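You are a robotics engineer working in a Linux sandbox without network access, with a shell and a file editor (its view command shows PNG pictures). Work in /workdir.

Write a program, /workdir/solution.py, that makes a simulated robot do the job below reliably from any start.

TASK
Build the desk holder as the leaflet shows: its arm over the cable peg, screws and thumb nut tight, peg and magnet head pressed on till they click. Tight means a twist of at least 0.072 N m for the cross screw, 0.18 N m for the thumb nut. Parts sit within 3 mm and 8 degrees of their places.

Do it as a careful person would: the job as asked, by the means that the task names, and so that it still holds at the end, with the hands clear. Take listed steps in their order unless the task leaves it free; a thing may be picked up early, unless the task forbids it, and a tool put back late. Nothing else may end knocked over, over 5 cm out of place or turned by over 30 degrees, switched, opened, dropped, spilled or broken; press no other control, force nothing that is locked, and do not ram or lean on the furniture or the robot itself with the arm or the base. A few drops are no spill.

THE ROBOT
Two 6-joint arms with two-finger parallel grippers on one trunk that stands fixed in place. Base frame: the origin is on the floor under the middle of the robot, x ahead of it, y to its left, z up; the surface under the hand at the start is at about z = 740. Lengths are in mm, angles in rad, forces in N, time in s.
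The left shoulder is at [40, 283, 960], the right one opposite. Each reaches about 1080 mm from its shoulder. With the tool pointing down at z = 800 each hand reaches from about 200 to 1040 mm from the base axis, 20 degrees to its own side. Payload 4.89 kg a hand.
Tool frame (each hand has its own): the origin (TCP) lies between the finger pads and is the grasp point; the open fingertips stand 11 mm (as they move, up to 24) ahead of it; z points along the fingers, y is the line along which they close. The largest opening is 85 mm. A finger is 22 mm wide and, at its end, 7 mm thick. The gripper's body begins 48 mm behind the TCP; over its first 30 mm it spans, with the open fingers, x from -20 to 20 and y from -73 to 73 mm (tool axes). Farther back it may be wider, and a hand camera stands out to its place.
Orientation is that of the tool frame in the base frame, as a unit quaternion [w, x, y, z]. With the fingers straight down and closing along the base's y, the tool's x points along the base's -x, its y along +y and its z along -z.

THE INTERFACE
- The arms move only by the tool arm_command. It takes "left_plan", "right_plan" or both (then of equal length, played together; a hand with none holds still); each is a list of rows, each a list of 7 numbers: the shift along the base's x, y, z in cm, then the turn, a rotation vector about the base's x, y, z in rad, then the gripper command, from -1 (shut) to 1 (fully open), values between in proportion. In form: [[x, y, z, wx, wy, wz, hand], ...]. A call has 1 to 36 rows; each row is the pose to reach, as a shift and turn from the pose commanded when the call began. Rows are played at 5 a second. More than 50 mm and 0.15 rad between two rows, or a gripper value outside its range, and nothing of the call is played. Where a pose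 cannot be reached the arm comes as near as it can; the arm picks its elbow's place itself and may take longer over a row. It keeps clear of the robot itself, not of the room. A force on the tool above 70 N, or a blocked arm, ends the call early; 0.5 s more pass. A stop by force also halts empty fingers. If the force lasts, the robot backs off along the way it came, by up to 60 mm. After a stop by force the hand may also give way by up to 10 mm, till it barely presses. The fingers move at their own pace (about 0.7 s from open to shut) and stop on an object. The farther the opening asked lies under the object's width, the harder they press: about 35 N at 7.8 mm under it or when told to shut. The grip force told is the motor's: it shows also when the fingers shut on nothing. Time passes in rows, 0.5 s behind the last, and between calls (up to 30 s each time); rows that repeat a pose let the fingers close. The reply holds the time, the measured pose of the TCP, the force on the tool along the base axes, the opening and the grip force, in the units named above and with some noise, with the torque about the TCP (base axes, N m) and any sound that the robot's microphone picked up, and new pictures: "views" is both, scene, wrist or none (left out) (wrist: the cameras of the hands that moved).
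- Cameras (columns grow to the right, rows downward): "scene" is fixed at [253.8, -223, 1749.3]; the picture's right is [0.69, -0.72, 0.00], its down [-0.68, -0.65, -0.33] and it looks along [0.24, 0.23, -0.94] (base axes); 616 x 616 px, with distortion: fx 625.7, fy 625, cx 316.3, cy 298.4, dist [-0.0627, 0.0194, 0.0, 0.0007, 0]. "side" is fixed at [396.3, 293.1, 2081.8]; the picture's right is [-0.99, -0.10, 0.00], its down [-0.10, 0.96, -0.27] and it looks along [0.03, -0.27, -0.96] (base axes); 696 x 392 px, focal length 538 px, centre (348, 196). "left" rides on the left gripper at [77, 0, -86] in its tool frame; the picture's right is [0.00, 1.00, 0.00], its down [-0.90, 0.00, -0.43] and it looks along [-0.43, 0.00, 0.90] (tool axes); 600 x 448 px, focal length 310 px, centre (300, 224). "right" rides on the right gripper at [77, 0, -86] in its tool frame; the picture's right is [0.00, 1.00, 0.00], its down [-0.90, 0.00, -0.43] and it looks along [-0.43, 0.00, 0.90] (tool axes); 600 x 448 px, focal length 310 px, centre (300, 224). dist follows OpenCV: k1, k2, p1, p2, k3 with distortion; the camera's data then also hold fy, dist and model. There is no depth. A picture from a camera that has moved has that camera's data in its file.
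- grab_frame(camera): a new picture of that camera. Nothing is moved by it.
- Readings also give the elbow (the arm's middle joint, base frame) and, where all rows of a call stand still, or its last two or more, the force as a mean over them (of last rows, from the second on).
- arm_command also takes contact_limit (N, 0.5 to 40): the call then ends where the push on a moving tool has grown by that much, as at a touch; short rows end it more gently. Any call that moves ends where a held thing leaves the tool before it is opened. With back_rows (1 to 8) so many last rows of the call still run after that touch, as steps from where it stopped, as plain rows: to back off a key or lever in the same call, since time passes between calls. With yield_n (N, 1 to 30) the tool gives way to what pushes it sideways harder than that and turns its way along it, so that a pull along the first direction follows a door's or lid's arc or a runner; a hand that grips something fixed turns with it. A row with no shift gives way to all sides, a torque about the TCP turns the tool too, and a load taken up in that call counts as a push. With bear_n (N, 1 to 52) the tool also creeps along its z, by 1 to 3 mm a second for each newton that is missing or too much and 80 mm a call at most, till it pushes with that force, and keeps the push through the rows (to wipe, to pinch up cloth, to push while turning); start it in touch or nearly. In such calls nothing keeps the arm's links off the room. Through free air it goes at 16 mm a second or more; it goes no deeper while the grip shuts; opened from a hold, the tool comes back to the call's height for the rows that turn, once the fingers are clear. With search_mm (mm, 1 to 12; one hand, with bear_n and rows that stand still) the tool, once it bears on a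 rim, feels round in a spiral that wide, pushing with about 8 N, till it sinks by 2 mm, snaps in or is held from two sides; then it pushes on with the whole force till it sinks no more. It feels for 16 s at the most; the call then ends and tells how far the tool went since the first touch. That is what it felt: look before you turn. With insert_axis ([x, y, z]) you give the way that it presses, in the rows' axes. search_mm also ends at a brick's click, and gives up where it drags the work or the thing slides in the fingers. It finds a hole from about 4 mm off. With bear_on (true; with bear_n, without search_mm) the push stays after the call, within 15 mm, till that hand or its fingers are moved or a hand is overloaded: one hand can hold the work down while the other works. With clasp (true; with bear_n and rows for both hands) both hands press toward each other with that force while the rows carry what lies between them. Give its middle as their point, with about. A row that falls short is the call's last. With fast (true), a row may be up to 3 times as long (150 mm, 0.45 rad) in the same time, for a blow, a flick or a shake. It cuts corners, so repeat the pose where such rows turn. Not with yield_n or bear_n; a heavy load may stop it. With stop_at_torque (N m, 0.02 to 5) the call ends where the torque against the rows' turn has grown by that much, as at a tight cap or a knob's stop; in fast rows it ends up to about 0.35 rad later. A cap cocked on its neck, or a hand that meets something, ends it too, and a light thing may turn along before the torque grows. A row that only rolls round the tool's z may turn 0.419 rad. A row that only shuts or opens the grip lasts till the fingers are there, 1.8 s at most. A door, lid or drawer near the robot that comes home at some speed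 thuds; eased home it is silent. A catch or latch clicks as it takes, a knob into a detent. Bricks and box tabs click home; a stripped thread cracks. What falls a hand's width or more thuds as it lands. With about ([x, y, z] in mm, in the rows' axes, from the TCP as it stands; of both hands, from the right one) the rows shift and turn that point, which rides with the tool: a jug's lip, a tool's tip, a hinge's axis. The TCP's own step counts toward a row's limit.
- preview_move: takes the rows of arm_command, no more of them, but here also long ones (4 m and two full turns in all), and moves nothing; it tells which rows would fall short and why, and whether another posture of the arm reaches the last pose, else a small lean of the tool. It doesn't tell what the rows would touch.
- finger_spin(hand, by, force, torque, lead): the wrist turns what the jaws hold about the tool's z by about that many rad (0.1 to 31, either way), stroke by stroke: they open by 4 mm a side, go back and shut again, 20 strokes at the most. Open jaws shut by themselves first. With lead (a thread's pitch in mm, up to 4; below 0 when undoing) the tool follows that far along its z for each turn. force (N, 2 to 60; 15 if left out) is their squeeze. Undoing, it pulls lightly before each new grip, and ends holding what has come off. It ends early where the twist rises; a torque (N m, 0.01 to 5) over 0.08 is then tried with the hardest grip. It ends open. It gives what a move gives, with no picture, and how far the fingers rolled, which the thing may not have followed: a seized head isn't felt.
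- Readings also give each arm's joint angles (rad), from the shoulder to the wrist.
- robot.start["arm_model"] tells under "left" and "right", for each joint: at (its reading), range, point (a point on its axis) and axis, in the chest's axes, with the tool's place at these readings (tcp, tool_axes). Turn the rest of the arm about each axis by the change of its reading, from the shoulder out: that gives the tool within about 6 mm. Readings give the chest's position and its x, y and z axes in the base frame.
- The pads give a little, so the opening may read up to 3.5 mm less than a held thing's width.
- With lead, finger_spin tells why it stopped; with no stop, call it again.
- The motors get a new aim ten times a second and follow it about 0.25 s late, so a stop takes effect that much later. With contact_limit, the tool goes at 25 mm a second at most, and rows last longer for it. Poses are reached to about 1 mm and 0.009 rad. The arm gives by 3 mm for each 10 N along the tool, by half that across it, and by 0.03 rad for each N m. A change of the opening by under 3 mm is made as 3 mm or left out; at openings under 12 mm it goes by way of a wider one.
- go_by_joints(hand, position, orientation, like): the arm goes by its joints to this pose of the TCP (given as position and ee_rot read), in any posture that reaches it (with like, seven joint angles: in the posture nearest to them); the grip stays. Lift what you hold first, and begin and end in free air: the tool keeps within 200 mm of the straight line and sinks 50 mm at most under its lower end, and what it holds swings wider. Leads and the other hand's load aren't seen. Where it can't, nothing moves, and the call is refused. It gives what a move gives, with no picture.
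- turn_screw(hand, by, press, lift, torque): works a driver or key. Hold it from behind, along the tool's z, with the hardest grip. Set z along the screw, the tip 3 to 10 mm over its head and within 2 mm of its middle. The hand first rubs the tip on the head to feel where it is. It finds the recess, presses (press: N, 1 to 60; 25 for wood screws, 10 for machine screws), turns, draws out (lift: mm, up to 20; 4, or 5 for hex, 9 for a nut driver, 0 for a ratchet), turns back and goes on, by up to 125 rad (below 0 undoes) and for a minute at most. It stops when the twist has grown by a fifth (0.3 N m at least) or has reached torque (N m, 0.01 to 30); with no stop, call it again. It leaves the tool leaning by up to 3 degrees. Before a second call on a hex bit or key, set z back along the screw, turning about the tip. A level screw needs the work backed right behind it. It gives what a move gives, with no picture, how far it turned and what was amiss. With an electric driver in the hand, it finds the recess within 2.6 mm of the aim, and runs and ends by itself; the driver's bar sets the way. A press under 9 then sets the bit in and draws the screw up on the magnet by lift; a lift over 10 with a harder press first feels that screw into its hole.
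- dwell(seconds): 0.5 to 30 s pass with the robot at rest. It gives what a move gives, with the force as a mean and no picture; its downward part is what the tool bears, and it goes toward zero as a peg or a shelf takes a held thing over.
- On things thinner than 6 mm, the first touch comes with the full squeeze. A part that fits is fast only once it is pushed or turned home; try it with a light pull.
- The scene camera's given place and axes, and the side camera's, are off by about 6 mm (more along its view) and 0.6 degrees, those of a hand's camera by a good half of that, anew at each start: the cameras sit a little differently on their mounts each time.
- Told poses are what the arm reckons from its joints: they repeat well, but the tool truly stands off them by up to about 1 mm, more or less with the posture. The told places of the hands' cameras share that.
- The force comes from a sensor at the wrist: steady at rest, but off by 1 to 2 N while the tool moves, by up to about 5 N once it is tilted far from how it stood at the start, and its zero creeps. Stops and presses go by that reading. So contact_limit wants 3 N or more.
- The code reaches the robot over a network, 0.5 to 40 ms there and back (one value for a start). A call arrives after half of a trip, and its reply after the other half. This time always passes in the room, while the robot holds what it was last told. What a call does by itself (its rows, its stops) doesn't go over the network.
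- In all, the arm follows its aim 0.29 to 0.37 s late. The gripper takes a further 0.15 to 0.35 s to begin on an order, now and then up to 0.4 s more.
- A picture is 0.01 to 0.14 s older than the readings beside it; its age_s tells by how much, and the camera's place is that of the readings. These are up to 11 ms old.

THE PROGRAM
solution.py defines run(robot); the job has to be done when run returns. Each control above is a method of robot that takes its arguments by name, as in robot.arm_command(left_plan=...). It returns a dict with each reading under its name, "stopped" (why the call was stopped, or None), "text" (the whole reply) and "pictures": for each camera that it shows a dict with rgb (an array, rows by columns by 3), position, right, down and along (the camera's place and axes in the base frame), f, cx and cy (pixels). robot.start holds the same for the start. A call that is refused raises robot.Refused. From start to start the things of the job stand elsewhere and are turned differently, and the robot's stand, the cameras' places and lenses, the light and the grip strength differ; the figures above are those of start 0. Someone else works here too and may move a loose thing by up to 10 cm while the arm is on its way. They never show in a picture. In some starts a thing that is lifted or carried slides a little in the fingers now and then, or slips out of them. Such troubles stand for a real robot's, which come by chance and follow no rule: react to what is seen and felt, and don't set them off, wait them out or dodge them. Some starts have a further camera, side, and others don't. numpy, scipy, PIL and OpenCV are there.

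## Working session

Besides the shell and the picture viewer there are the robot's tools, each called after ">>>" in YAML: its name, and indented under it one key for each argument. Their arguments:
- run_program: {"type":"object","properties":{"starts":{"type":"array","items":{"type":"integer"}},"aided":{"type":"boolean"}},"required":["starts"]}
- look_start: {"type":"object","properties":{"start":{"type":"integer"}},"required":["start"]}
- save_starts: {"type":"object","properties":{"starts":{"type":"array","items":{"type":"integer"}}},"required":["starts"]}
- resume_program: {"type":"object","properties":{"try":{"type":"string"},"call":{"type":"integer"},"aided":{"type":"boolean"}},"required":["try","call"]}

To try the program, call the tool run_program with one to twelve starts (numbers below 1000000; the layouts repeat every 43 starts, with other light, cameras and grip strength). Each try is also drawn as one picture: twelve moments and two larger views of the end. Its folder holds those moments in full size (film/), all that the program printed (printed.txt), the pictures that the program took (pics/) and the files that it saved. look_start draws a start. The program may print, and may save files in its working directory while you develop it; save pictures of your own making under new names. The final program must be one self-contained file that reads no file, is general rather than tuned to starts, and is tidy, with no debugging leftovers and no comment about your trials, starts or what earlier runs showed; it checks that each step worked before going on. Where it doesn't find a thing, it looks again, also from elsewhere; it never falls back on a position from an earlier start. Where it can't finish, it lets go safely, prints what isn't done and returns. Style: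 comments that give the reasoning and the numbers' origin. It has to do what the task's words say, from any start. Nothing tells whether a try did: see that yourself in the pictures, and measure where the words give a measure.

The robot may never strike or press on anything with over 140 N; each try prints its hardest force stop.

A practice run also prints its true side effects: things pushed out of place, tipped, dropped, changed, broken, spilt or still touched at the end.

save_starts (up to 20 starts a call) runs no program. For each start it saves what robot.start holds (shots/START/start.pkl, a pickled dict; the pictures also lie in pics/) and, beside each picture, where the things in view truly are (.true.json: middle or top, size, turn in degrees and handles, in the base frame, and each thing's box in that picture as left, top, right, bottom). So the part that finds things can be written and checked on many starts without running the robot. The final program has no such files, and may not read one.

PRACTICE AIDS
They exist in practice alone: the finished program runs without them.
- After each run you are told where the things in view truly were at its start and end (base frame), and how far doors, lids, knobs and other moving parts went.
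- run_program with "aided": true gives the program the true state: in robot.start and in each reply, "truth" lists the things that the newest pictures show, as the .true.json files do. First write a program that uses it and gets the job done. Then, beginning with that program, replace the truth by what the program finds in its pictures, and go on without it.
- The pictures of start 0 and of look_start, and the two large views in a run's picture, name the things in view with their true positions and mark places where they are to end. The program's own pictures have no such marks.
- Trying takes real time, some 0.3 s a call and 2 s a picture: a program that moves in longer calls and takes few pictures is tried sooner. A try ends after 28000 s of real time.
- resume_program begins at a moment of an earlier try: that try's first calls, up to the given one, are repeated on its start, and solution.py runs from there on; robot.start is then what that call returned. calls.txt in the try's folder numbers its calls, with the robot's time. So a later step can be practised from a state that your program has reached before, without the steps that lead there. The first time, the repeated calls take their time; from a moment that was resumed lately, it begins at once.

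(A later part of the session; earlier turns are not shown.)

```bash
cd /workdir && cat src/d_hand.py
```

```text
# ---------------------------------------------------------------- one arm

DOWN = turn(Y, 180)     # the tool pointing down, its camera toward the robot
WIDE = 85.0
LEANS = sorted({side * lean for side in (-1, 1) for lean in (0, 6, 12, 18, 25, *range(35, 160, 10))})


def attitude(tool):
    """Splits the tool's orientation into a spin about the vertical and a lean (a rotation vector)."""
    lean = swing(-Z, tool[:3, 2])
    rest = lean.T @ tool @ DOWN
    return np.r_[rotation_vector(lean)[:2], np.arctan2(rest[1, 0], rest[0, 0])]


def from_attitude(position, lean_and_spin):
    return screw_motion(np.r_[position, lean_and_spin[:2], 0]) @ turn(Z, np.degrees(lean_and_spin[2])) @ DOWN


@dataclass
class Posture:
    """How the arm stands for a pose of the tool."""
    spin: float         # the tool's turn about the vertical, counted the way the last joint gets there
    strain: float       # 0 when at ease, inf when out of reach
    links: np.ndarray   # points along wrist and forearm


class Hand:
    """Moves one arm and reads its sensors."""

    def __init__(self, robot, name):
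        self.robot, self.name = robot, name
        self.shoulder = np.add(robot.start["arm_model"][name]["point"][0], robot.start["chest position"])
        self.side = np.sign(self.shoulder[1])
        self.camera = Camera()
        self.read(robot.start)
        self.aim = self.reached     # the pose last commanded, in the base frame; rows count from it
        self.jaw = min(self.opening, WIDE)

    def read(self, reply):
        self.reply = reply
        self.reached = shift(reply[self.name + "_position"])
        self.reached[:3, :3] = Rotation.from_quat(np.roll(reply[self.name + "_ee_rot"], -1)).as_matrix()
        self.force = np.array(reply.get(self.name + "_mean force", reply[self.name + "_ft_force"]))
        self.torque = np.array(reply[self.name + "_torque"])
        self.opening = min(reply[self.name + "_gripper_width"], WIDE)

    @property
    def tool(self):
        return inv(self.camera.pallet) @ self.reached

    @property
    def parking(self):
        """Out to its own side, over the boxes and under the shelf."""
        return inv(self.camera.pallet) @ shift(450, 640 * self.side, 1120) @ DOWN

    def posture(self, tool):
        """Solves the arm (elbow up); the link lengths are those of arm_model."""
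        shoulder = apply(inv(self.camera.pallet), self.shoulder)
        wrist = apply(tool, (0, 0, -242))
        x, y, _ = wrist - shoulder
        heading = np.arctan2(y, x) + self.side * np.arcsin(min(134 / np.hypot(x, y), 1))
        across = np.array([-np.sin(heading), np.cos(heading), 0])
        inward = unit(np.cross(across, tool[:3, 2]))
        roll = np.arctan2(inward @ tool[:3, 1], inward @ tool[:3, 0])
        knuckle = wrist + 100 * inward
        forearm = knuckle + 127 * self.side * across
        span, along = norm(forearm - shoulder), unit(forearm - shoulder)
        ahead = (span ** 2 + 425 ** 2 - 392 ** 2) / (2 * span)
        elbow = shoulder + ahead * along + np.sqrt(max(425 ** 2 - ahead ** 2, 0)) * np.cross(along, across)
        links = np.vstack([np.linspace(wrist, knuckle, 4), np.linspace(knuckle, forearm, 4),
                           np.linspace(forearm, elbow, 10)])
        gap = self.gap_to_robot(np.vstack([links, apply(tool, grid([0], [0], (-80, -160)))]))
        strain = max(abs(roll) - 1.2, 0) * 2 + max(380 - np.hypot(x, y), 330 - span, span - 720, 120 - 2 * gap, 0) / 5
        if (abs(roll) > 2.9 or not 220 < span < 795 or np.hypot(x, y) < 260 or abs(across @ tool[:3, 2]) > 0.9
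                or gap < 0):
            strain = np.inf
        return Posture(heading + roll, strain, links)

    def gap_to_robot(self, points):
        """How far these points of the arm's middle line keep from where preview_move begins to refuse them:
        near the other arm's shoulder, and near the plate that carries both."""
        x, y, z = apply(self.camera.pallet, points).T
        shoulder = norm([x - 142, y + 309 * self.side, np.maximum(890 - z, 0)], axis=0) - 132
        plate = np.hypot(np.maximum(x - 141, 0), np.maximum(z - 786, 0)) - 97
        return min(shoulder.min(), plate.min())

    def way(self, start, end, step=45.0, angle=0.11):
        """Poses along the straight line to the end, turning the way round that the last joint can follow."""
        first, change = attitude(start), attitude(end) - attitude(start)
        by_joints = self.posture(end).spin - self.posture(start).spin
        change[2] = by_joints + wrap(change[2] - by_joints)
        run = end[:3, 3] - start[:3, 3]
        count = int(max(norm(run) / step, (norm(change[:2]) + abs(change[2])) / angle)) + 1
        return [from_attitude(start[:3, 3] + share * run, first + share * change)
                for share in np.arange(1, count + 1) / count]

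    def rows(self, poses):
        rows, last = [], np.zeros(3)
        for pose in poses:
            pose = self.camera.pallet @ pose
            short = rotation_vector(pose @ inv(self.aim))
            last = min((short, short - 2 * np.pi * unit(short)), key=lambda vector: norm(vector - last))
            rows.append([*(pose[:3, 3] - self.aim[:3, 3]) / 10, *last, 2 * self.jaw / WIDE - 1])
        return np.array(rows).tolist()

    def reaches(self, stops):
        """Whether the arm gets to each of these poses in turn without meeting the robot or a joint's end."""
        poses = [pose for a, b in zip([self.tool] + stops, stops) for pose in self.way(a, b, 1000, 1.5)]
        try:
            return "fall short" not in self.robot.preview_move(**{self.name + "_plan": self.rows(poses)})["text"]
        except self.robot.Refused:
            return False

    def play(self, poses, **options):
        """Plays the poses as rows; returns why that was stopped, or None."""
        while poses:
            # A call ends before it has turned half way round, where rotation vectors become ambiguous.
            turns = [norm(row[3:6]) for row in self.rows(poses[:36])]
            count = next((k for k, angle in enumerate(turns) if angle > 2.5), len(turns))
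            self.read(self.robot.arm_command(**{self.name + "_plan": self.rows(poses[:count])}, **options))
            self.aim, poses = self.camera.pallet @ poses[count - 1], poses[count:]
            # After a stop, a press or a row out of reach, the robot counts on from where the tool is.
            if self.reply["stopped"] or "bear_n" in options or norm(self.aim[:3, 3] - self.reached[:3, 3]) > 3:
                self.aim = self.reached
            if self.reply["stopped"]:
                return self.reply["stopped"]
            if poses and self.aim is self.reached:
                return "out of reach"
        return None

    def move(self, *stops, step=45.0, **options):
        """Goes in straight lines through these poses, with a short halt at each."""
        angle = 0.25 if options.get("fast") else 0.11
        starts = [inv(self.camera.pallet) @ self.aim, *stops]
        return self.play([pose for a, b in zip(starts, stops) for pose in self.way(a, b, step, angle) + [b]], **options)

    def trim(self, turning):
        """Takes some of the servos' steady error out of the next move.

        They make no turn under 0.009 rad, so the orientation is only trimmed for a move that turns anyway.
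        """
        error = np.r_[(self.reached - self.aim)[:3, 3], turning * rotation_vector(self.reached @ inv(self.aim))]
        self.aim = turned_about(self.aim[:3, 3], 0.4 * error) @ self.aim

    def home_in(self, target, height, point, **options):
        """Comes down to the target from this height, so that this point of the tool frame arrives exactly."""
        self.trim(turning=False)
        if stop := self.move(raised(target, height / 2), step=5, **options):
            return stop
        self.trim(turning=False)
        return self.move(shift((target - self.tool)[:3, :3] @ point) @ target, step=5, **options)

    def stay(self, rows, **options):
        return self.play([inv(self.camera.pallet) @ self.aim] * rows, **options)

    def press(self, force, rows=6, **options):
        """Bears straight down with this force, however the tool leans."""
        if degrees_between(self.tool[:3, 2], -Z) > 3:
            options["insert_axis"] = [0, 0, -1]
        return self.stay(rows, bear_n=force, **options)

    def set_jaw(self, opening):
        self.jaw = opening
        self.stay(3)

    def skill(self, name, **arguments):
        """Runs one of the robot's own routines; returns why it stopped, or None."""
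        self.read(getattr(self.robot, name)(hand=self.name, **arguments))
        self.aim = self.reached
        return self.reply["stopped"]

    def feel(self):
        """The upward force on the resting tool and the torque about the vertical, as means."""
        readings = []
        for _ in range(3):
            self.read(self.robot.dwell(seconds=0.5))
            readings.append((self.force[2], self.torque[2]))
        return np.mean(readings, axis=0)

    def look(self):
        picture = self.robot.grab_frame(camera=self.name)["pictures"][self.name]
        return self.camera.take(picture, self.reached, self.opening)
```

```bash
cd /workdir && cat src/e_bench.py
```

```text
# ---------------------------------------------------------------- what is where, and how to get at it

@dataclass(eq=False)
class Part:
    name: str
    shape: Shape
    host: "Part"                # the part that it goes in or on
    seat: np.ndarray            # its pose there, in the host's frame
    entry: float                # how far above the seat it first meets the host
    lean: float                 # the most that the tool may lean while putting it there, in degrees
    loose: float = 0.0          # how far above the seat it stays till it is pressed or screwed down
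    drop: float = 0.0           # how far above the seat it is let go, as the fingers have no more room
    home: np.ndarray = None     # its rest on the pallet, for the parts that have one
    socket: float = 0.0         # how deep it stands in that rest, for the parts that can't stand by themselves
    pose: np.ndarray = None     # where it was last seen or left; None if that isn't known
    leads: list = field(default_factory=list)   # poses worth a look when it is missing
    fitted: bool = False
    tight: bool = False

    @property
    def place(self):
        return self.host.pose @ self.seat

    @property
    def is_home(self):
        return self.is_over(self.home) and norm((self.pose - self.home)[:3, 3]) < 5

    def is_over(self, place):
        """Whether it is thought to be at this place or straight above it."""
        return place is not None and self.pose is not None and norm((self.pose - place)[:2, 3]) < 10


@dataclass
class Plan:
    hand: Hand
    pose: np.ndarray        # of the part, spun about its own axis if it is round
    hold: np.ndarray        # the tool in the part's frame
    grip: Grip
    opening: float
    goal: np.ndarray = None     # where the part goes
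    final: bool = False         # to its seat, not just to a place where it can be gripped better


def lean_cost(degrees):
    return degrees / 3 + (degrees / 15) ** 2


class Bench:
    """Keeps track of the things, looks for them, and moves the hands among them."""

    def __init__(self, robot, base, parts):
        self.hands = [Hand(robot, name) for name in ("right", "left")]
        self.hand = self.hands[0]       # the one at work; the other one is parked
        self.base, self.parts = base, parts
        self.leaflet = box((175, 400), (-330, 370), (TABLE_Z, 260))     # anywhere in there, till it is seen
        self.load = self.held = None    # the part in the hand, and its pose in the tool frame

    def things(self, without=None):
        """All that stands on the bench.  A missing part might be in its rest after all."""
        poses = {part: part.home if part.pose is None else part.pose for part in self.parts
                 if part not in (without, self.load)}
        return ROOM + [self.leaflet] + [solid for part, pose in poses.items() if pose is not None
                                        for solid in part.shape.at(pose)]

    def solids(self, without=None):
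        return FLOORS + FIXTURES + self.things(without)

    def blanked(self, views, part):
        """The views without the edges of all that is known apart from this part."""
        marks = [moved_samples(other.pose, other.shape.marks) for other in [self.base] + self.parts
                 if other is not part and other.pose is not None]
        solids = self.solids(part) + BASE.at(self.base.pose) + PRINT + RIM
        return [view.without(solids, np.vstack(marks)) for view in views]

    # ------------------------------------------------------------ moving

    @staticmethod
    def room(hand, tool, opening, solids):
        """How much more than their due gap the fingertips, and the rest of hand and wrist, keep from the solids."""
        points, gaps = gripper_skin(round(opening))
        spare = np.concatenate([distances(solids, piece, 24) for piece in np.array_split(apply(tool, points), 3)]) - gaps
        wrist = distances(solids, hand.posture(tool).links, 100).min() - 68
        return spare[gaps < 1].min(), min(spare[gaps > 1].min(), wrist)

    def open_above(self, hand, tool, opening, solids):
        """Whether the hand can come straight down to this pose."""
        return all(min(self.room(hand, raised(tool, height), opening, solids)) > 0
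                   for height in (6, 14, 25, 40, 60, 85, 115, 150, 190))

    def travel(self, target):
        """Goes up, across and down, no higher than needed, so that a part that slips doesn't fall far."""
        hand, solids = self.hand, self.solids()
        if self.gap(target, solids) < -1:
            raise Retry("there is no room for the hand")
        for stops in self.routes(hand.tool, target):
            across = stops[:1] + [pose for a, b in zip(stops, stops[1:]) for pose in hand.way(a, b, 15, 0.2)]
            gaps = np.array([self.gap(tool, solids) for tool in across])
            # Near its ends the way may be as narrow as the ends themselves are.
            due = 2 * np.arange(len(gaps)) - 2
            roomy = (gaps >= np.clip(np.minimum(gaps[0] + due, gaps[-1] + due[::-1]), -1, 12)).all()
            stops = [stop for stop in stops if min(norm(stop - end) for end in (hand.tool, target)) > 1] + [target]
            if roomy and hand.reaches(stops):
                break
        else:
            raise Retry("there is no way for the hand")
        hand.trim(turning=True)
        stop = hand.move(*stops, **(dict(step=25) if self.load else dict(step=55, fast=True)))
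        if stop or norm((hand.tool - target)[:3, 3]) > 6:
            raise Retry(stop or "the hand fell short of its aim")

    def routes(self, start, target):
        """Ways from over the start to over the target, the lowest first."""
        lowest = min(start[2, 3], target[2, 3]) + min(norm((target - start)[:2, 3]), 25)
        # Till the column is fitted it may have been moved, so the empty hand stays over its height.
        if not self.load and any(part.shape is COLUMN and not part.fitted for part in self.parts):
            lowest = max(lowest, 170)
        # Where the robot's own body bars the straight way, the hand goes round by the pallet's middle.
        for by_middle, step in ((False, 15), (True, 60)):
            for height in np.arange(lowest, max(lowest, 435) + 1, step):
                first, last = (raised(pose, max(height - pose[2, 3], 0)) for pose in (start, target))
                middle = from_attitude((40, 0, max(height, 300)), attitude(last) * (0.5, 0.5, 1))
                yield [first, middle, last] if by_middle else [first, last]

    def gap(self, tool, solids):
        gap = min(self.room(self.hand, tool, self.hand.opening, solids))
        if self.load:
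            gap = min(gap, distances(solids, apply(tool @ self.held, self.load.shape.skin)).min() - 2)
        return gap

    def park(self):
        if norm((self.hand.tool - self.hand.parking)[:3, 3]) > 10:
            self.travel(self.hand.parking)

    def try_hand(self, hand, stops):
        """Puts this hand to work if it reaches all these poses."""
        if hand is not self.hand:
            self.park()
        if not hand.reaches(stops):
            return False
        self.hand = hand
        if not hand.camera.sightings:
            self.calibrate()
        return True

    def effort(self, hand, tool):
        """The cost of choosing this hand and pose: strain, a change of hands, a long turn."""
        posture = hand.posture(tool)
        return posture.strain + (abs(posture.spin - hand.posture(hand.tool).spin) if hand is self.hand else 8)

    # ------------------------------------------------------------ looking

    def get_ready(self):
        """Finds the pallet from high up, then all that lies on it."""
        first, second = self.hands
        for hand in (second, first):
            # 400 is over all that stands on the bench and keeps the wrist under the shelf.
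            hand.move(raised(hand.tool, 400 - hand.tool[2, 3]), *([hand.parking] if hand is second else []))
        for x, y in ((480, 0), (400, 100), (400, -150), (560, 100), (560, -150)):
            first.move(shift(x, y, 400) @ turn(Y, 10) @ DOWN)
            view = first.look()
            if first.camera.find_pallet(view):
                break
        else:
            raise GiveUp("the pallet was not found")
        first.camera.learn(view)
        for part in self.parts:
            part.pose = part.home
        self.calibrate()
        second.camera.pallet = second.camera.first_guess = first.camera.first_guess
        self.survey()

    def look(self):
        view = self.hand.look()
        self.hand.camera.learn(view)
        return view

    @staticmethod
    def viewpoint(point, distance, slant, bearing):
        """The tool's pose for a picture of the point, which then shows 10 degrees above its middle.

        The camera looks along the bearing, slanting by so many degrees from the vertical.
        """
        camera = shift(point) @ turn(Z, bearing) @ turn(Y, -slant) @ shift(0, 0, distance)
        return camera @ turn(Y, 25.5 - 10) @ DOWN @ shift(-77, 0, 86)

    def calibrate(self):
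        """Shows the labels to the hand's camera from the front and from both sides."""
        side = self.hand.side
        for point, slant, bearing in (((-30, 60 * side, 0), 22, 80 * side), ((-40, 0, 0), -5, 0),
                                      ((0, 0, 0), 28, 0), ((-30, -60 * side, 0), 22, -80 * side)):
            tool = self.viewpoint(point, 380, slant, bearing)
            if self.hand.reaches([tool]):
                self.travel(tool)
                self.look()
        if len(self.hand.camera.sightings) < 8:
            raise GiveUp("the labels on the pallet were not found")

    def go_to_one_of(self, choices, opening, spare):
        """Takes a hand to the cheapest of these (cost, pose) that it has reach and this much spare room for."""
        solids = self.solids()
        ranked = [(cost + self.effort(hand, tool), hand, tool) for hand in self.hands for cost, tool in choices]
        for cost, hand, tool in sorted(ranked, key=lambda choice: choice[0]):
            if (cost < np.inf and all(min(self.room(hand, tool, jaw, solids)) > spare for jaw in (opening, hand.opening))
                    and self.open_above(hand, tool, opening, solids) and self.try_hand(hand, [tool])):
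                hand.jaw = opening
                self.travel(tool)
                if abs(hand.opening - opening) > 2:
                    hand.set_jaw(opening)
                return tool
        raise Retry("there is no room for the hand")

    def view_of(self, point, distance, slant, bearings=None):
        """Takes a picture of the point, as nearly as room and reach allow from there and from one of the bearings."""
        choices = []
        for bearing, farther, steeper in itertools.product(range(-180, 180, 30), (0, 50, 110, 200), (0, 18)):
            aside = min(abs(wrap(np.radians(bearing - wanted))) for wanted in bearings) if bearings else 0
            choices.append((12 * aside + farther / 8 + steeper / 3,
                            self.viewpoint(point, distance + farther, slant - steeper, bearing)))
        self.go_to_one_of(choices, WIDE, 15)
        return self.look()

    def views_of(self, point, distances_=(190, 170)):
        """Close pictures of the point from different sides."""
        views, bearings = [], None
        for distance in distances_:
            views.append(self.view_of(point, distance, 36, bearings))
            used = [np.arctan2(*(point - view.eye)[1::-1]) for view in views]
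            bearings = [b for b in range(-180, 180, 30) if np.abs(wrap(np.radians(b) - used)).min() > 1.5]
        return views

    def survey(self, bearing=0):
        """Looks over the whole bench for the leaflet and the parts that are missing."""
        side = self.hand.side
        views = [self.view_of((x, y * side, 0), 430, slant, [bearing])
                 for x, y, slant in ((-90, 190, -5), (120, 170, 18), (120, -170, 18), (-90, -190, -5))]
        for view in views:
            view.place()
        self.leaflet = find_leaflet(views) or self.leaflet
        for part in sorted(self.parts, key=lambda part: -norm(part.shape.size)):
            if part.pose is None:
                fits = self.candidates(part, views, colour_spots(part.shape, views, self.things(part)))
                part.leads = [found.pose for found in fits[:3]]
                if fits and fits[0].share > 0.4:
                    part.pose = part.leads.pop(0)

    def candidates(self, part, views, spots):
        """The best fit at each spot, best first.  A clear find ends the search."""
        solids, fits = self.solids(part), []
        for spot in spots:
            seeing = sorted((view for view in views if view.shows(spot[None])[0]), key=lambda v: norm(v.eye - spot))
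            if seeing and (found := best_fit(part.shape, search(part.shape, spot, seeing[:3], solids), seeing, solids)):
                fits.append(found)
                if found.share > 0.6 and found.merit > 60:
                    break
        return sorted(fits, key=lambda found: -found.merit / np.sqrt(found.length + 30))

    def leads(self, part):
        """The poses at which the part may be, the likeliest first.  As they run out, it looks for more."""
        for bearing in (None, 0, 60, -60):
            if bearing is not None:
                part.pose = None
                self.survey(bearing)
            poses, part.leads = [part.pose] + part.leads, []
            yield from (pose for pose in poses if pose is not None)
            if bearing is not None:
                # On the grey base a part's colour may not stand out, so it is sought all over it.
                part.pose = None
                views = self.views_of(apply(self.base.pose, BASE.middle), (250, 250))
                spots = apply(self.base.pose, grid(range(-60, 61, 20), range(-60, 61, 20), [14]))
                yield from (found.pose for found in self.candidates(part, views, spots)[:2])

    def locate(self, part):
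        """Finds the part's pose from close by and returns the fit."""
        for part.pose in self.leads(part):
            if found := self.inspect(part):
                part.pose = found.pose
                return found
        part.pose = None
        raise GiveUp(f"the {part.name} was not found")

    def inspect(self, part):
        """Looks closely at the place where the part is thought to be.  Returns its fit, or None."""
        shape = part.shape
        views = self.views_of(apply(part.pose, shape.middle), np.add((240, 160), shape.size[2] / 2))
        self.check_others(part, views)
        solids = self.solids(part)
        if part.is_over(part.home):
            rock = 0.03 if shape is DRIVER else 0       # the driver leans in its bore, on its tip
            play = 0.2 if shape in (DRIVER, SCREW) else 3
            found = fit(shape, part.home, views, solids, (play, play, 0, rock, rock, 0.05), frame=part.home)
            if found.share > 0.4:
                return found
        fits = [best_fit(shape, [part.pose] + search(shape, apply(part.pose, shape.showy), views, solids), views, solids)]
        if part.is_over(part.place):
            # It may have come to rest anywhere on the way down to its seat.
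            fits += [fit(shape, raised(part.place, up) @ turn(Z, spin), views, solids, (2, 2, 3, 0.1, 0.1, 0.2))
                     for up in np.arange(0, part.entry + 3, 5) for spin in range(0, shape.symmetry or 1, 12)]
        return max((found for found in fits if found and found.share > 0.45), key=Fit.rank, default=None)

    def check_others(self, part, views):
        """Makes sure that the loose parts about this one are still where they were."""
        for other in self.parts:
            if other is not part and other.home is None and other.pose is not None and not other.fitted:
                found = fit(other.shape, other.pose, views, self.solids(other), (2, 2, 2, 0.1, 0.1, 0.1))
                if found.length > 150 and found.share < 0.25 and norm((other.pose - part.pose)[:2, 3]) < 220:
                    other.pose = None
                    self.survey()

    # ------------------------------------------------------------ planning a grip

    def picks(self, part):
        """All ways to grip the part with the tool pointing more or less down, each with its cost."""
        shape = part.shape
        for grip in shape.grips:
            for spin, lean in itertools.product(range(0, 360, 180 if grip.flat else 15), LEANS):
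                # The pads reach less far past the grip point when the tool leans, as their corners dip.
                past = grip.past if abs(lean) < 20 else min(grip.past, 6)
                hold = shift(grip.point) @ turn(Y, lean) @ DOWN @ shift(0, 0, past - finger_reach(grip.width))
                pose = part.pose
                if shape.symmetry:
                    hold = shift(grip.point) @ turn(Z, spin) @ shift(np.negative(grip.point)) @ hold
                else:
                    pose = pose @ turn(Z, spin)
                tool = pose @ hold
                slant = degrees_between(tool[:3, 2], -Z)
                if slant > 68 or abs(tool[2, 1]) > 0.55:
                    continue
                # A weight beside the line between the pads makes the part swivel in them.
                lever = abs(np.cross(apply(pose, shape.balance) - apply(pose, grip.point), Z) @ tool[:3, 1])
                cost = grip.cost + lean_cost(slant) + 30 * abs(tool[2, 1]) + lever * (not grip.flat)
                for hand in self.hands:
                    effort = self.effort(hand, tool)
                    # Where room is short, the fingers open less, or take the part nearer to one of their sides.
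                    for slack, aside in itertools.product((14, 7), (0, -6, 6)):
                        yield (cost + effort + 5 * (slack < 14) + abs(aside),
                               Plan(hand, pose, hold @ shift(aside, 0, 0), grip, grip.width + slack))

    def free_places(self, part, count=3):
        """Places on the mat with room for the part and the hand, those near the part first."""
        places = grid(range(-120, 121, 20), range(-270, 271, 20), [5])
        free = distances(FIXTURES + self.things(part), places, 200) - min(norm(part.shape.size[:2]) / 2, 35)
        tall = distances(self.things(part), places + 110 * Z, 130)
        near = apply(self.hand.tool @ self.held if self.load else part.pose, part.shape.middle)
        merit = 4 * np.minimum(free, 30) + tall - norm(places - near, axis=1) / 6 - np.abs(places[:, 0]) / 8
        chosen = []
        while len(chosen) < count:
            chosen.append(places[merit.argmax()] * (1, 1, 0))
            merit[norm(places - chosen[-1], axis=1) < 90] = -np.inf
        return chosen

    def stopovers(self, part):
        """Where the part may be set down for a better grip, as goals: (cost, pose, final)."""
        shape, goals = part.shape, []
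        if part.socket:
            return [(30, part.home @ spin, False) for spin in shape.spins]
        rests = [(60, np.eye(4))]
        if degrees_between(part.pose[:3, 2], Z) > 60:
            rests += [(200, rest) for rest in tilts(90, -90)]
        for (rank, place), (cost, rest) in itertools.product(enumerate(self.free_places(part)), rests):
            rest = shift(*-apply(rest, shape.middle)[:2], -apply(rest, shape.skin)[:, 2].min()) @ rest
            goals += [(cost + 4 * rank, shift(place) @ turn(Z, spin) @ rest, False) for spin in range(0, 360, 30)]
        return goals

    def plan(self, part):
        """Plans to take the part to its seat, or first to set it down better.  None if there is no way to grip it."""
        others = self.solids(part)
        seats = [(0, raised(part.place, part.drop) @ spin, True) for spin in part.shape.spins]
        for plan in itertools.islice(self.ranked_plans(part, seats + self.stopovers(part), others), 400):
            ends = [(pose @ plan.hold, others + part.shape.at(pose)) for pose in (plan.pose, plan.goal)]
            if (all(self.open_above(plan.hand, tool, plan.opening, solids) for tool, solids in ends)
                    and self.try_hand(plan.hand, [raised(tool, up) for tool, _ in ends for up in (130, 0, 130)])):
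                return plan
        return None

    def ranked_plans(self, part, goals, others):
        """The pairs of a grip and a goal that have room at both ends, the cheapest first.

        The check for room is slow, so a pair is only checked once the rest of its cost has its turn.
        """
        picks = [(cost, plan) for cost, plan in self.picks(part) if cost < np.inf]
        if not picks:
            return
        pick_costs, holds, poses = map(np.array, zip(*((cost, plan.hold, plan.pose) for cost, plan in picks)))
        goal_costs, places, finals = map(np.array, zip(*goals))
        slants = degrees_between(holds[:, :3, 2], -places[:, 2, :3].T)
        turns = degrees_between(poses[:, :3, 1], places[:, :3, 1].T)
        costs = pick_costs[:, None] + goal_costs + lean_cost(slants) + turns / 100
        pairs = np.argwhere(slants < np.where(finals, part.lean + 1, 68))
        pairs = pairs[costs[tuple(pairs.T)].argsort()].tolist()
        at_pick, at_goal, ready = {}, {}, []
        for pair in pairs + [None]:
            while ready and (pair is None or ready[0][0] <= costs[pair[0], pair[1]]):
                _, pick, goal = heapq.heappop(ready)
                yield replace(picks[pick][1], goal=places[goal], final=finals[goal])
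            if pair is None:
                return
            pick, goal = pair
            plan = picks[pick][1]
            key = plan.hand, plan.opening, plan.hold.tobytes(), goal
            if pick not in at_pick and at_goal.get(key) != np.inf:
                at_pick[pick] = self.tightness(plan, plan.pose, others)
                if at_pick[pick] < np.inf and min(self.room(plan.hand, plan.pose @ plan.hold, plan.opening,
                                                            part.shape.at(plan.pose))) < 0:
                    at_pick[pick] = np.inf
            if key not in at_goal and at_pick[pick] < np.inf:
                strain = plan.hand.posture(places[goal] @ plan.hold).strain
                at_goal[key] = strain + (strain < np.inf and self.tightness(plan, places[goal], others))
            if (cost := costs[pick, goal] + at_pick.get(pick, 0) + at_goal.get(key, 0)) < np.inf:
                heapq.heappush(ready, (cost, pick, goal))

    def tightness(self, plan, pose, others):
        """The cost of little room around the grip on a part with this pose; inf where there is none."""
        tool = pose @ plan.hold
        tips, rest = self.room(plan.hand, tool, plan.opening, others)
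        if min(tips, rest) < 0 or min(self.room(plan.hand, tool, plan.grip.width + 2, others)) < 0:
            return np.inf
        return 3 * max(1 - tips, 0) + 2 * max(6 - rest, 0)
```

```bash
cd /workdir && cat src/f_job.py
```

```text
# ---------------------------------------------------------------- the job

# The task asks for 0.072 and 0.18 N m.  These are well above that and above the sensor's noise of 0.015 N m.
SCREW_TORQUE, NUT_TORQUE = 0.15, 0.3
PULL = 1.5              # N: more than any part weighs, less than it takes to tip the base
SCREW_TRAVEL = 4.0      # from sitting on its thread to tight
# A part counts as placed within this; the task allows 3 mm and 8 degrees, the rest is for the error of measuring.
NEAR, UPRIGHT = 2.2, 6.0


class Job(Bench):
    """The leaflet's steps."""

    def __init__(self, robot):
        base = Part("base", BASE, None, BASE_IN_NEST, entry=0, lean=0, pose=BASE_IN_NEST)
        self.peg = Part("cable peg", PEG, base, shift(-28, 0, 2), entry=7, lean=60, loose=7)
        self.column = column = Part("column", COLUMN, base, shift(25, 0, 9), entry=3, lean=20)
        self.screws = [Part("screw", SCREW, column, shift(0, y, -1), entry=6, lean=60, drop=2.5,
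                            home=shift(-20, tube, 12), socket=10) for y, tube in ((29, 120), (-29, 170))]
        self.driver = Part("screwdriver", DRIVER, self.screws[0], shift(0, 0, 14), entry=0, lean=0,
                           home=shift(19.5, 255, 0), socket=70)
        self.cover = Part("foot cover", COVER, column, turn(Z, 90), entry=126, lean=35)
        self.arm = Part("arm", ARM, column, shift(0, 0, 105), entry=21, lean=25, home=shift(100.5, -130, 8))
        self.washer = Part("washer", WASHER, column, shift(0, 0, 115), entry=11, lean=25, drop=1.5,
                           home=shift(-40, -130, 8))
        self.nut = Part("thumb nut", NUT, column, shift(0, 0, 119), entry=7, lean=0, loose=6)
        self.head = Part("magnet head", HEAD, self.arm, shift(-53, 0, 17), entry=9, lean=20, loose=6)
        super().__init__(robot, base, [self.peg, column, *self.screws, self.driver, self.cover, self.arm, self.washer,
                                       self.nut, self.head])
        self.grasp = None       # the plan by which the load is held
        self.unloaded = None    # what the hand felt when it last touched nothing

    def steps(self):
        return [("finding the parts", self.get_ready),
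                ("pressing in the cable peg", lambda: self.press_on(self.peg)),
                ("setting the column in its pocket", lambda: self.set_on(self.column)),
                ("setting the first screw in", lambda: self.set_on(self.screws[0])),
                ("setting the second screw in", lambda: self.set_on(self.screws[1])),
                ("tightening the screws", self.tighten_screws),
                ("sliding the foot cover on", lambda: self.set_on(self.cover)),
                ("setting the arm on", lambda: self.set_on(self.arm)),
                ("setting the washer on", lambda: self.set_on(self.washer)),
                ("screwing the thumb nut tight", self.screw_nut_on),
                ("pressing on the magnet head", lambda: self.press_on(self.head))]

    def attempt(self, name, step):
        for _ in range(10):
            try:
                self.let_go()
                return step()
            except (Retry, self.hand.robot.Refused) as reason:
                print(f"Starting over with {name}: {reason}")
        raise GiveUp("it failed each time")

    # ------------------------------------------------------------ taking and leaving parts

    def fetch(self, part):
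        """Takes the part in a grip that suits its seat, setting it down in between if need be."""
        for _ in range(4):
            found = self.locate(part)
            if not (plan := self.plan(part)):
                raise Retry(f"there is no room to grip the {part.name}")
            self.pick(part, plan, found.share)
            if self.grasp.final:
                return
            self.set_down()
        raise Retry(f"the {part.name} would not stand upright")

    def pick(self, part, plan, share):
        """Checks from just above that the part is still there, then grips and lifts it."""
        hand, shape = plan.hand, part.shape
        tool = plan.pose @ plan.hold
        hover = apply(plan.pose, shape.skin)[:, 2].max() - apply(tool, gripper_skin(round(plan.opening))[0])[:, 2].min()
        hand.jaw = plan.opening
        self.travel(raised(tool, max(hover, 6) + 14))
        play = 0.15 if part.socket and part.is_home else 1.5
        found = fit(shape, plan.pose, [self.look()], self.solids(part), (play, play, 0, 0, 0, 0.02 * bool(shape.symmetry)))
        if found.share < 0.5 * share:
            raise Retry(f"the {part.name} is no longer where it was")
        part.pose, tool, self.unloaded = found.pose, found.pose @ plan.hold, hand.feel()
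        if stop := hand.move(raised(tool, 10), contact_limit=6) or hand.home_in(tool, 10, 20 * Z, contact_limit=6):
            raise Retry(stop)
        hand.set_jaw(0)
        if not -3.5 < hand.opening - plan.grip.width < 2.5 + 2 * shape.slop:
            hand.set_jaw(plan.opening)
            raise Retry(f"the fingers missed the {part.name}")
        # The pads centre the part between them; along them it keeps whatever the hand was off by.
        self.held = shift((inv(hand.tool) @ tool)[:3, 3] * (1, 0, 1)) @ inv(plan.hold)
        self.load, self.grasp, part.fitted = part, plan, False
        self.draw_out()

    def draw_out(self):
        """Lifts the held part gently off the bench, or clear of the socket or seat that it is in."""
        hand, part = self.hand, self.load
        start, pose = hand.tool, hand.tool @ self.held
        if norm((pose - part.place)[:3, 3]) < min(part.entry + 2, 12):
            if part is self.nut:
                self.spin(-1)
                hand.set_jaw(0)
            # The base stands loose in its nest, so a part that has caught in its seat would carry it off.
            hand.move(raised(hand.tool, 4), step=2)
            if (hand.feel() - self.unloaded)[0] < -PULL:
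                hand.move(start, step=2)
                self.release()
                raise Retry(f"the {part.name} has already caught in its seat")
        rise = 20
        for place, depth in ((part.home, part.socket), (part.place, part.entry)):
            if place is not None and norm((pose - place)[:2, 3]) < 10:
                rise = max(rise, place[2, 3] + depth + 12 - pose[2, 3])
        if stop := hand.move(raised(hand.tool, rise), step=4, contact_limit=8):
            raise Retry(stop)

    def check_hold(self, view):
        """Measures how the part sits in the fingers: its weight may have made it slide, swivel or lag in a turn."""
        shape, grip = self.load.shape, self.grasp.grip
        guess = view.tool @ self.held
        pads = shift(apply(guess, grip.point))      # y along the jaws, z as nearly up as their faces allow
        across = unit(np.cross(view.tool[:3, 1], Z))
        pads[:3, :3] = np.c_[across, view.tool[:3, 1], np.cross(across, view.tool[:3, 1])]
        may_spin = bool(shape.symmetry and not grip.flat)
        lopsided = abs(apply(inv(pads) @ guess, shape.balance)[0]) > 4
        play = 0.05 if shape in (SCREW, DRIVER) else 0.3        # their outlines tell less than the grip itself did
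        found = fit(shape, guess, [view], (), (play, 0.15, play, 0.003, play / 60, 0.02 * may_spin), 3, pads)
        # Each further kind of change must explain the picture clearly better.  A screw is seen end on and held
        # by so little that it falls before a slide would show.
        kinds = ([0], 0.14), (range(-24, 25, 8), 0.08 if lopsided else 0.2)
        for swivels, margin in () if shape is SCREW else kinds:
            spread = (0.5, 0.15, 1.5, 0.003, 0.05 if len(swivels) > 1 else 0.005, 0.04 * may_spin)
            changes = itertools.product((0, 3, 6, 9, 13), swivels, (-7, 0, 7) if may_spin else [0])
            other = max((fit(shape, pads @ shift(0, 0, -slide) @ turn(Y, swivel) @ inv(pads) @ guess @ turn(Z, spin),
                             [view], (), spread, 5, pads) for slide, swivel, spin in changes), key=Fit.rank)
            if other.share > found.share + margin:
                found = other
        self.held = inv(view.tool) @ found.pose
        return found

    def check_load(self):
        if self.hand.opening < self.grasp.grip.width - 5:
            raise Retry(f"the {self.load.name} slipped")

    def hover(self, pose):
        """Brings the held part to this pose near its goal and looks at both.  Returns the view."""
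        for _ in range(3):
            self.travel(pose @ inv(self.held))
            self.check_load()
            before, view = self.held, self.look()
            self.check_hold(view)
            if norm((self.held - before)[:3, 3]) < 2.5:
                break
            tips, rest = self.room(self.hand, self.grasp.goal @ inv(self.held), self.grasp.opening, self.solids())
            # The column's pocket is too shallow to be told from its rim, once the grip is known less exactly.
            if rest < -1 or self.grasp.final and (tips < -1 or self.load is self.column):
                raise Retry(f"the {self.load.name} has shifted in the fingers")
        self.unloaded = self.hand.feel()
        return view

    def bring_over(self, height, aside=(0, 0)):
        """Brings the held part exactly this far over its goal, which follows the part that it goes on."""
        grasp, host = self.grasp, self.load.host
        view = self.hover(raised(grasp.goal, height + 12))
        if grasp.final:
            on_host = inv(host.pose) @ grasp.goal
            self.track(host, [view])
            grasp.goal = host.pose @ on_host
        self.hand.home_in(shift(*aside, height) @ grasp.goal @ inv(self.held), 12, self.held[:3, 3], contact_limit=4)

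    def height(self):
        """How far the held part is above its goal."""
        return (self.hand.tool @ self.held - self.grasp.goal)[2, 3]

    def lower(self, past):
        """Lowers the held part till it touches, at most this far past its goal.  Returns its height."""
        hand, depth = self.hand, self.height() + past
        if hand.move(raised(inv(hand.camera.pallet) @ hand.aim, -depth), step=1.2 if depth < 30 else 2.5, contact_limit=4):
            self.check_load()
            hand.press(4, rows=5)
        return self.height()

    def insert(self, entry, loose=0.0):
        """Lowers the held part in or onto its goal, feeling around wherever it lands on a rim."""
        past = 0 if self.grasp.final and self.load.drop else 1.5
        due = loose + min(0.4 * entry, 1.7)     # heights are felt to about 1.2 mm
        for tries in range(3):
            if tries:
                self.draw_out()
            self.bring_over(entry + 2)
            before, height, caught = np.inf, self.lower(past), True
            while caught and due < height < before - 1:
                self.hand.press(9, rows=3, search_mm=4)
                caught = "it sank" in self.hand.reply["text"]
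                self.check_load()
                before, height = height, self.lower(past)
                caught = caught or height < before - 2
            # A part that is caught from all sides but seems high may have slid down unseen; a look will tell.
            if caught and height <= (loose + min(0.6 * entry, 6) if tries else due):
                return
        raise Retry(f"the {self.load.name} would not go in")

    def tap_in(self):
        """Sets the column in its pocket, trying again a little aside.  Dragged over the rim, it would swivel."""
        for aside in [(0, 0), (-0.6, 0), (0.6, 0), (0, -0.6), (0, 0.6)]:     # the pocket has 0.8 mm of play each way
            self.bring_over(self.column.entry + 2, aside)
            if self.lower(past=1.5) < self.column.entry / 2:
                return
            self.draw_out()
        raise Retry("the column would not go in")

    def release(self):
        """Opens the fingers and lifts them clear of the part."""
        hand, part = self.hand, self.load
        part.pose, self.load = hand.tool @ self.held, None
        hand.set_jaw(self.grasp.opening)
        tips = apply(hand.tool, gripper_skin(round(hand.opening))[0])
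        hand.move(raised(hand.tool, apply(part.pose, part.shape.skin)[:, 2].max() - tips[:, 2].min() + 12), step=8)

    def set_down(self):
        """Leaves the held part at its goal: in its socket, or on the mat."""
        if self.load.socket and self.grasp.goal[2, 2] > 0.99:
            self.insert(self.load.socket)
        else:
            self.bring_over(6)
            self.lower(past=8)
        self.release()

    def let_go(self):
        """After a failure: sets down what is still held, as it is turned, or notes that it is lost."""
        hand, part = self.hand, self.load
        if part is None:
            return
        hand.stay(4)
        taken_from, part.pose = part.pose, hand.tool @ self.held
        if hand.opening < 2:
            part.pose, self.load = next((place for place in (taken_from, part.place) if part.is_over(place)), None), None
            return
        pose = shift(-apply(part.pose, part.shape.middle)) @ part.pose
        places, pose = [shift(place) for place in self.free_places(part, 6)], raised(pose, -apply(pose, part.shape.skin)[:, 2].min())
        if part.socket and degrees_between(pose[:3, 2], Z) < 30:
            places, pose = [part.home], swing(pose[:3, 2], Z) @ shift(-pose[:3, 3]) @ pose
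        solids = self.solids()

        def cost(tool):
            room = min(self.room(hand, tool, self.grasp.opening, solids)[1], 8)
            return self.effort(hand, tool) - 5 * room + norm((tool - hand.tool)[:2, 3]) / 100

        tools = sorted((place @ turn(Z, spin) @ pose @ inv(self.held) for place in places for spin in range(0, 360, 30)), key=cost)
        tool = next((tool for tool in tools if hand.reaches([raised(tool, 130), tool])), tools[0])
        self.grasp.goal, self.grasp.final = tool @ self.held, False
        self.draw_out()
        self.set_down()

    # ------------------------------------------------------------ fitting parts

    def track(self, host, views):
        """Measures where the base is in its nest and where the host is on it, as the arm reckons them here."""
        load = self.load.shape.at(views[0].tool @ self.held) if self.load else []
        found = fit(BASE, self.base.pose, views, self.things() + load, (0.7, 0.7, 0, 0, 0, 0.01))
        if found.share > 0.3:
            motion = found.pose @ inv(self.base.pose)
            for part in [self.base] + [part for part in self.parts if part.fitted]:
                part.pose = motion @ part.pose
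        if host.shape in (COLUMN, ARM):
            play = (0.2, 0.2, 0, 0, 0, 0.03 if host.shape is ARM else 0.003)
            found = fit(host.shape, host.pose, views, self.things(host) + load, play, frame=host.pose)
            if found.share > 0.3:
                host.pose = found.pose

    def measure(self, part):
        """How far the part stands above its seat, by two pictures; inf unless it is upright and straight over it."""
        if not part.is_over(part.place):
            return np.inf
        shape = part.shape
        views = self.views_of(apply(part.pose, shape.middle))
        self.track(part.host, views)
        seat, solids = part.place, self.solids(part)

        def best(offsets, spread):
            return max((fit(shape, shift(offset) @ seat, views, solids, spread) for offset in offsets), key=Fit.rank)

        on_axis = best(grid([0], [0], (-4, 0, 3, 6)), (0.2, 0.2, 1, 0.005, 0.005, 0.05))
        anywhere = best(grid((-3, 0, 3), (-3, 0, 3), (-3, 1, 5)), (2, 2, 3, 0.03, 0.03, 0.05))
        found = anywhere if anywhere.share > on_axis.share + 0.06 else on_axis
        off = apply(inv(seat) @ found.pose, shape.middle) - shape.middle
        askew = np.degrees(norm(rotation_vector(inv(seat) @ found.pose)[:3 if shape.symmetry else 2]))
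        part.fitted = found.share > 0.35 and norm(off[:2]) < NEAR and askew < UPRIGHT
        if not part.fitted:
            return np.inf
        part.pose = fit(shape, raised(seat, off[2] * (abs(off[2]) > NEAR)), views, solids, (0.5, 0.5, 0, 0, 0, 0.03),
                        frame=seat).pose
        return off[2]

    def put_on(self, part):
        self.fetch(part)
        if part is self.column:
            self.tap_in()
        else:
            self.insert(part.entry - part.drop, part.loose)

    def set_on(self, part):
        if self.measure(part) > NEAR:
            self.put_on(part)
            self.release()
            if self.measure(part) > NEAR:
                raise Retry(f"the {part.name} is not on its seat")

    def press_on(self, part):
        """Sets the part on and presses it till it clicks: in the grip, or else with the shut fingertips."""
        if (height := self.measure(part)) == np.inf:
            self.put_on(part)
            # A leaning hand only starts it in its seat: under more force it would swivel in the pads.
            straight = degrees_between(self.hand.tool[:3, 2], -Z) < 15
            part.tight = self.click(22 if straight else 10, search_mm=4) or straight and self.click(36)
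            self.release()
            height = self.measure(part)
        if part.fitted and (height > NEAR or not part.tight):
            top = apply(part.pose, (0, 0, part.shape.size[2] + finger_reach(0)))
            over = self.go_to_one_of([(0, shift(top + 20 * Z) @ spin @ DOWN) for spin in part.shape.spins], 0, 12)
            self.hand.move(raised(over, -24), step=3, contact_limit=4)
            part.tight = self.click(25) or self.click(52) or part.tight
            self.hand.move(over)
            height = self.measure(part)
        if height > NEAR:
            raise Retry(f"the {part.name} did not go home")

    def click(self, force, **options):
        """Presses with this force; tells whether something clicked."""
        self.hand.press(force, rows=8, **options)
        clicked = "snap" in str(self.hand.reply.get("heard"))
        self.hand.press(force, rows=4)
        return clicked or "snap" in str(self.hand.reply.get("heard"))

    def tighten_screws(self):
        driver = self.driver
        for screw in self.screws:
            if not screw.tight:
                self.tighten(screw)
        if self.load is None and not driver.is_home:
            self.fetch(driver)
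        if self.load:
            self.grasp.goal, self.grasp.final = driver.home, False
            self.set_down()
        self.locate(driver)
        if not driver.is_home:
            raise Retry("the screwdriver is not in its holder")
        for screw in self.screws:
            screw.tight = self.measure(screw) < NEAR - SCREW_TRAVEL
        if not all(screw.tight for screw in self.screws):
            raise Retry("a screw is not down on the flange")

    def tighten(self, screw):
        self.driver.host = screw
        if self.load is None:
            self.fetch(self.driver)
        hand, stop = self.hand, True
        for _ in range(10):
            if stop:
                self.aim_driver()
            else:
                hand.move(raised(hand.tool, 3))
            self.unloaded = hand.feel()
            stop = hand.skill("turn_screw", by=60, press=10, lift=4, torque=SCREW_TORQUE)
            self.check_load()
            screw.tight = "twist" in str(stop)
            if stop:
                self.free_bit()
            if screw.tight:
                return
        raise Retry("the screw would not get tight")

    def aim_driver(self):
        """Finds the driver's tip against a plain part of the base, then brings it 5 mm over the screw."""
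        goal = self.grasp.goal
        goal[:3, 3] = self.driver.place[:3, 3]
        slant = apply(goal @ inv(self.held), self.hand.camera.told_mount[:3, 3]) - goal[:3, 3]
        backdrop = apply(self.base.pose, (-5, 20 * np.sign(goal[1, 3]), 9))
        view = self.hover(shift(backdrop + slant * 32 / slant[2] - goal[:3, 3]) @ goal)
        tip, pads = self.held[:3, 3], apply(self.held, self.grasp.grip.point)
        offset = find_tip(view, apply(view.tool, tip)) or 0
        self.held = shift(pads) @ swing(unit(tip - pads), unit(tip + offset * X - pads)) @ shift(-pads) @ self.held
        if abs(self.held[0, 3]) > 4.5:
            raise Retry("the screwdriver has swivelled in the fingers")
        self.bring_over(5)

    def free_bit(self):
        """Draws the bit out by feel.  Under the last twist it is wedged and would lift the base from its nest."""
        hand, lifted = self.hand, 0
        for _ in range(30):
            push, twist = hand.feel() - self.unloaded
            tip = (hand.tool @ self.held)[:3, 3]
            rise = -2 if push < -PULL else 0 if abs(twist) > 0.035 else 2
            back = np.clip(-twist / 3, -0.04, 0.04)
            hand.move(turned_about(tip, (0, 0, rise, 0, 0, back)) @ inv(hand.camera.pallet) @ hand.aim)
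            lifted += rise
            if lifted >= 10:
                return self.draw_out()
        raise GiveUp("the screwdriver is stuck in the screw")

    def screw_nut_on(self):
        self.put_on(self.nut)
        stop = self.spin(1)
        self.release()
        if self.measure(self.nut) > NEAR or "torque asked for" not in str(stop):
            raise Retry("the thumb nut is not tight on the washer")

    def spin(self, sense):
        """Spins the held nut on (1) or off (-1) its thread, an M6 of 1 mm pitch.  Returns why that ended."""
        for _ in range(5):
            if stop := self.hand.skill("finger_spin", by=20 * sense, force=15, lead=sense,
                                       torque=NUT_TORQUE if sense > 0 else 2 * NUT_TORQUE):
                return stop
        return None


def run(robot):
    job = Job(robot)
    steps = job.steps()
    try:
        while steps:
            job.attempt(*steps[0])
            steps.pop(0)
        print("The desk holder is built.")
    except GiveUp as reason:
        print(f"Stopped at {steps[0][0]}: {reason}.  Not done: {', '.join(name for name, _ in steps)}.")
    try:
        job.attempt("taking the hand away", job.park)
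    except GiveUp:
        print("The hand could not be taken away.")
```

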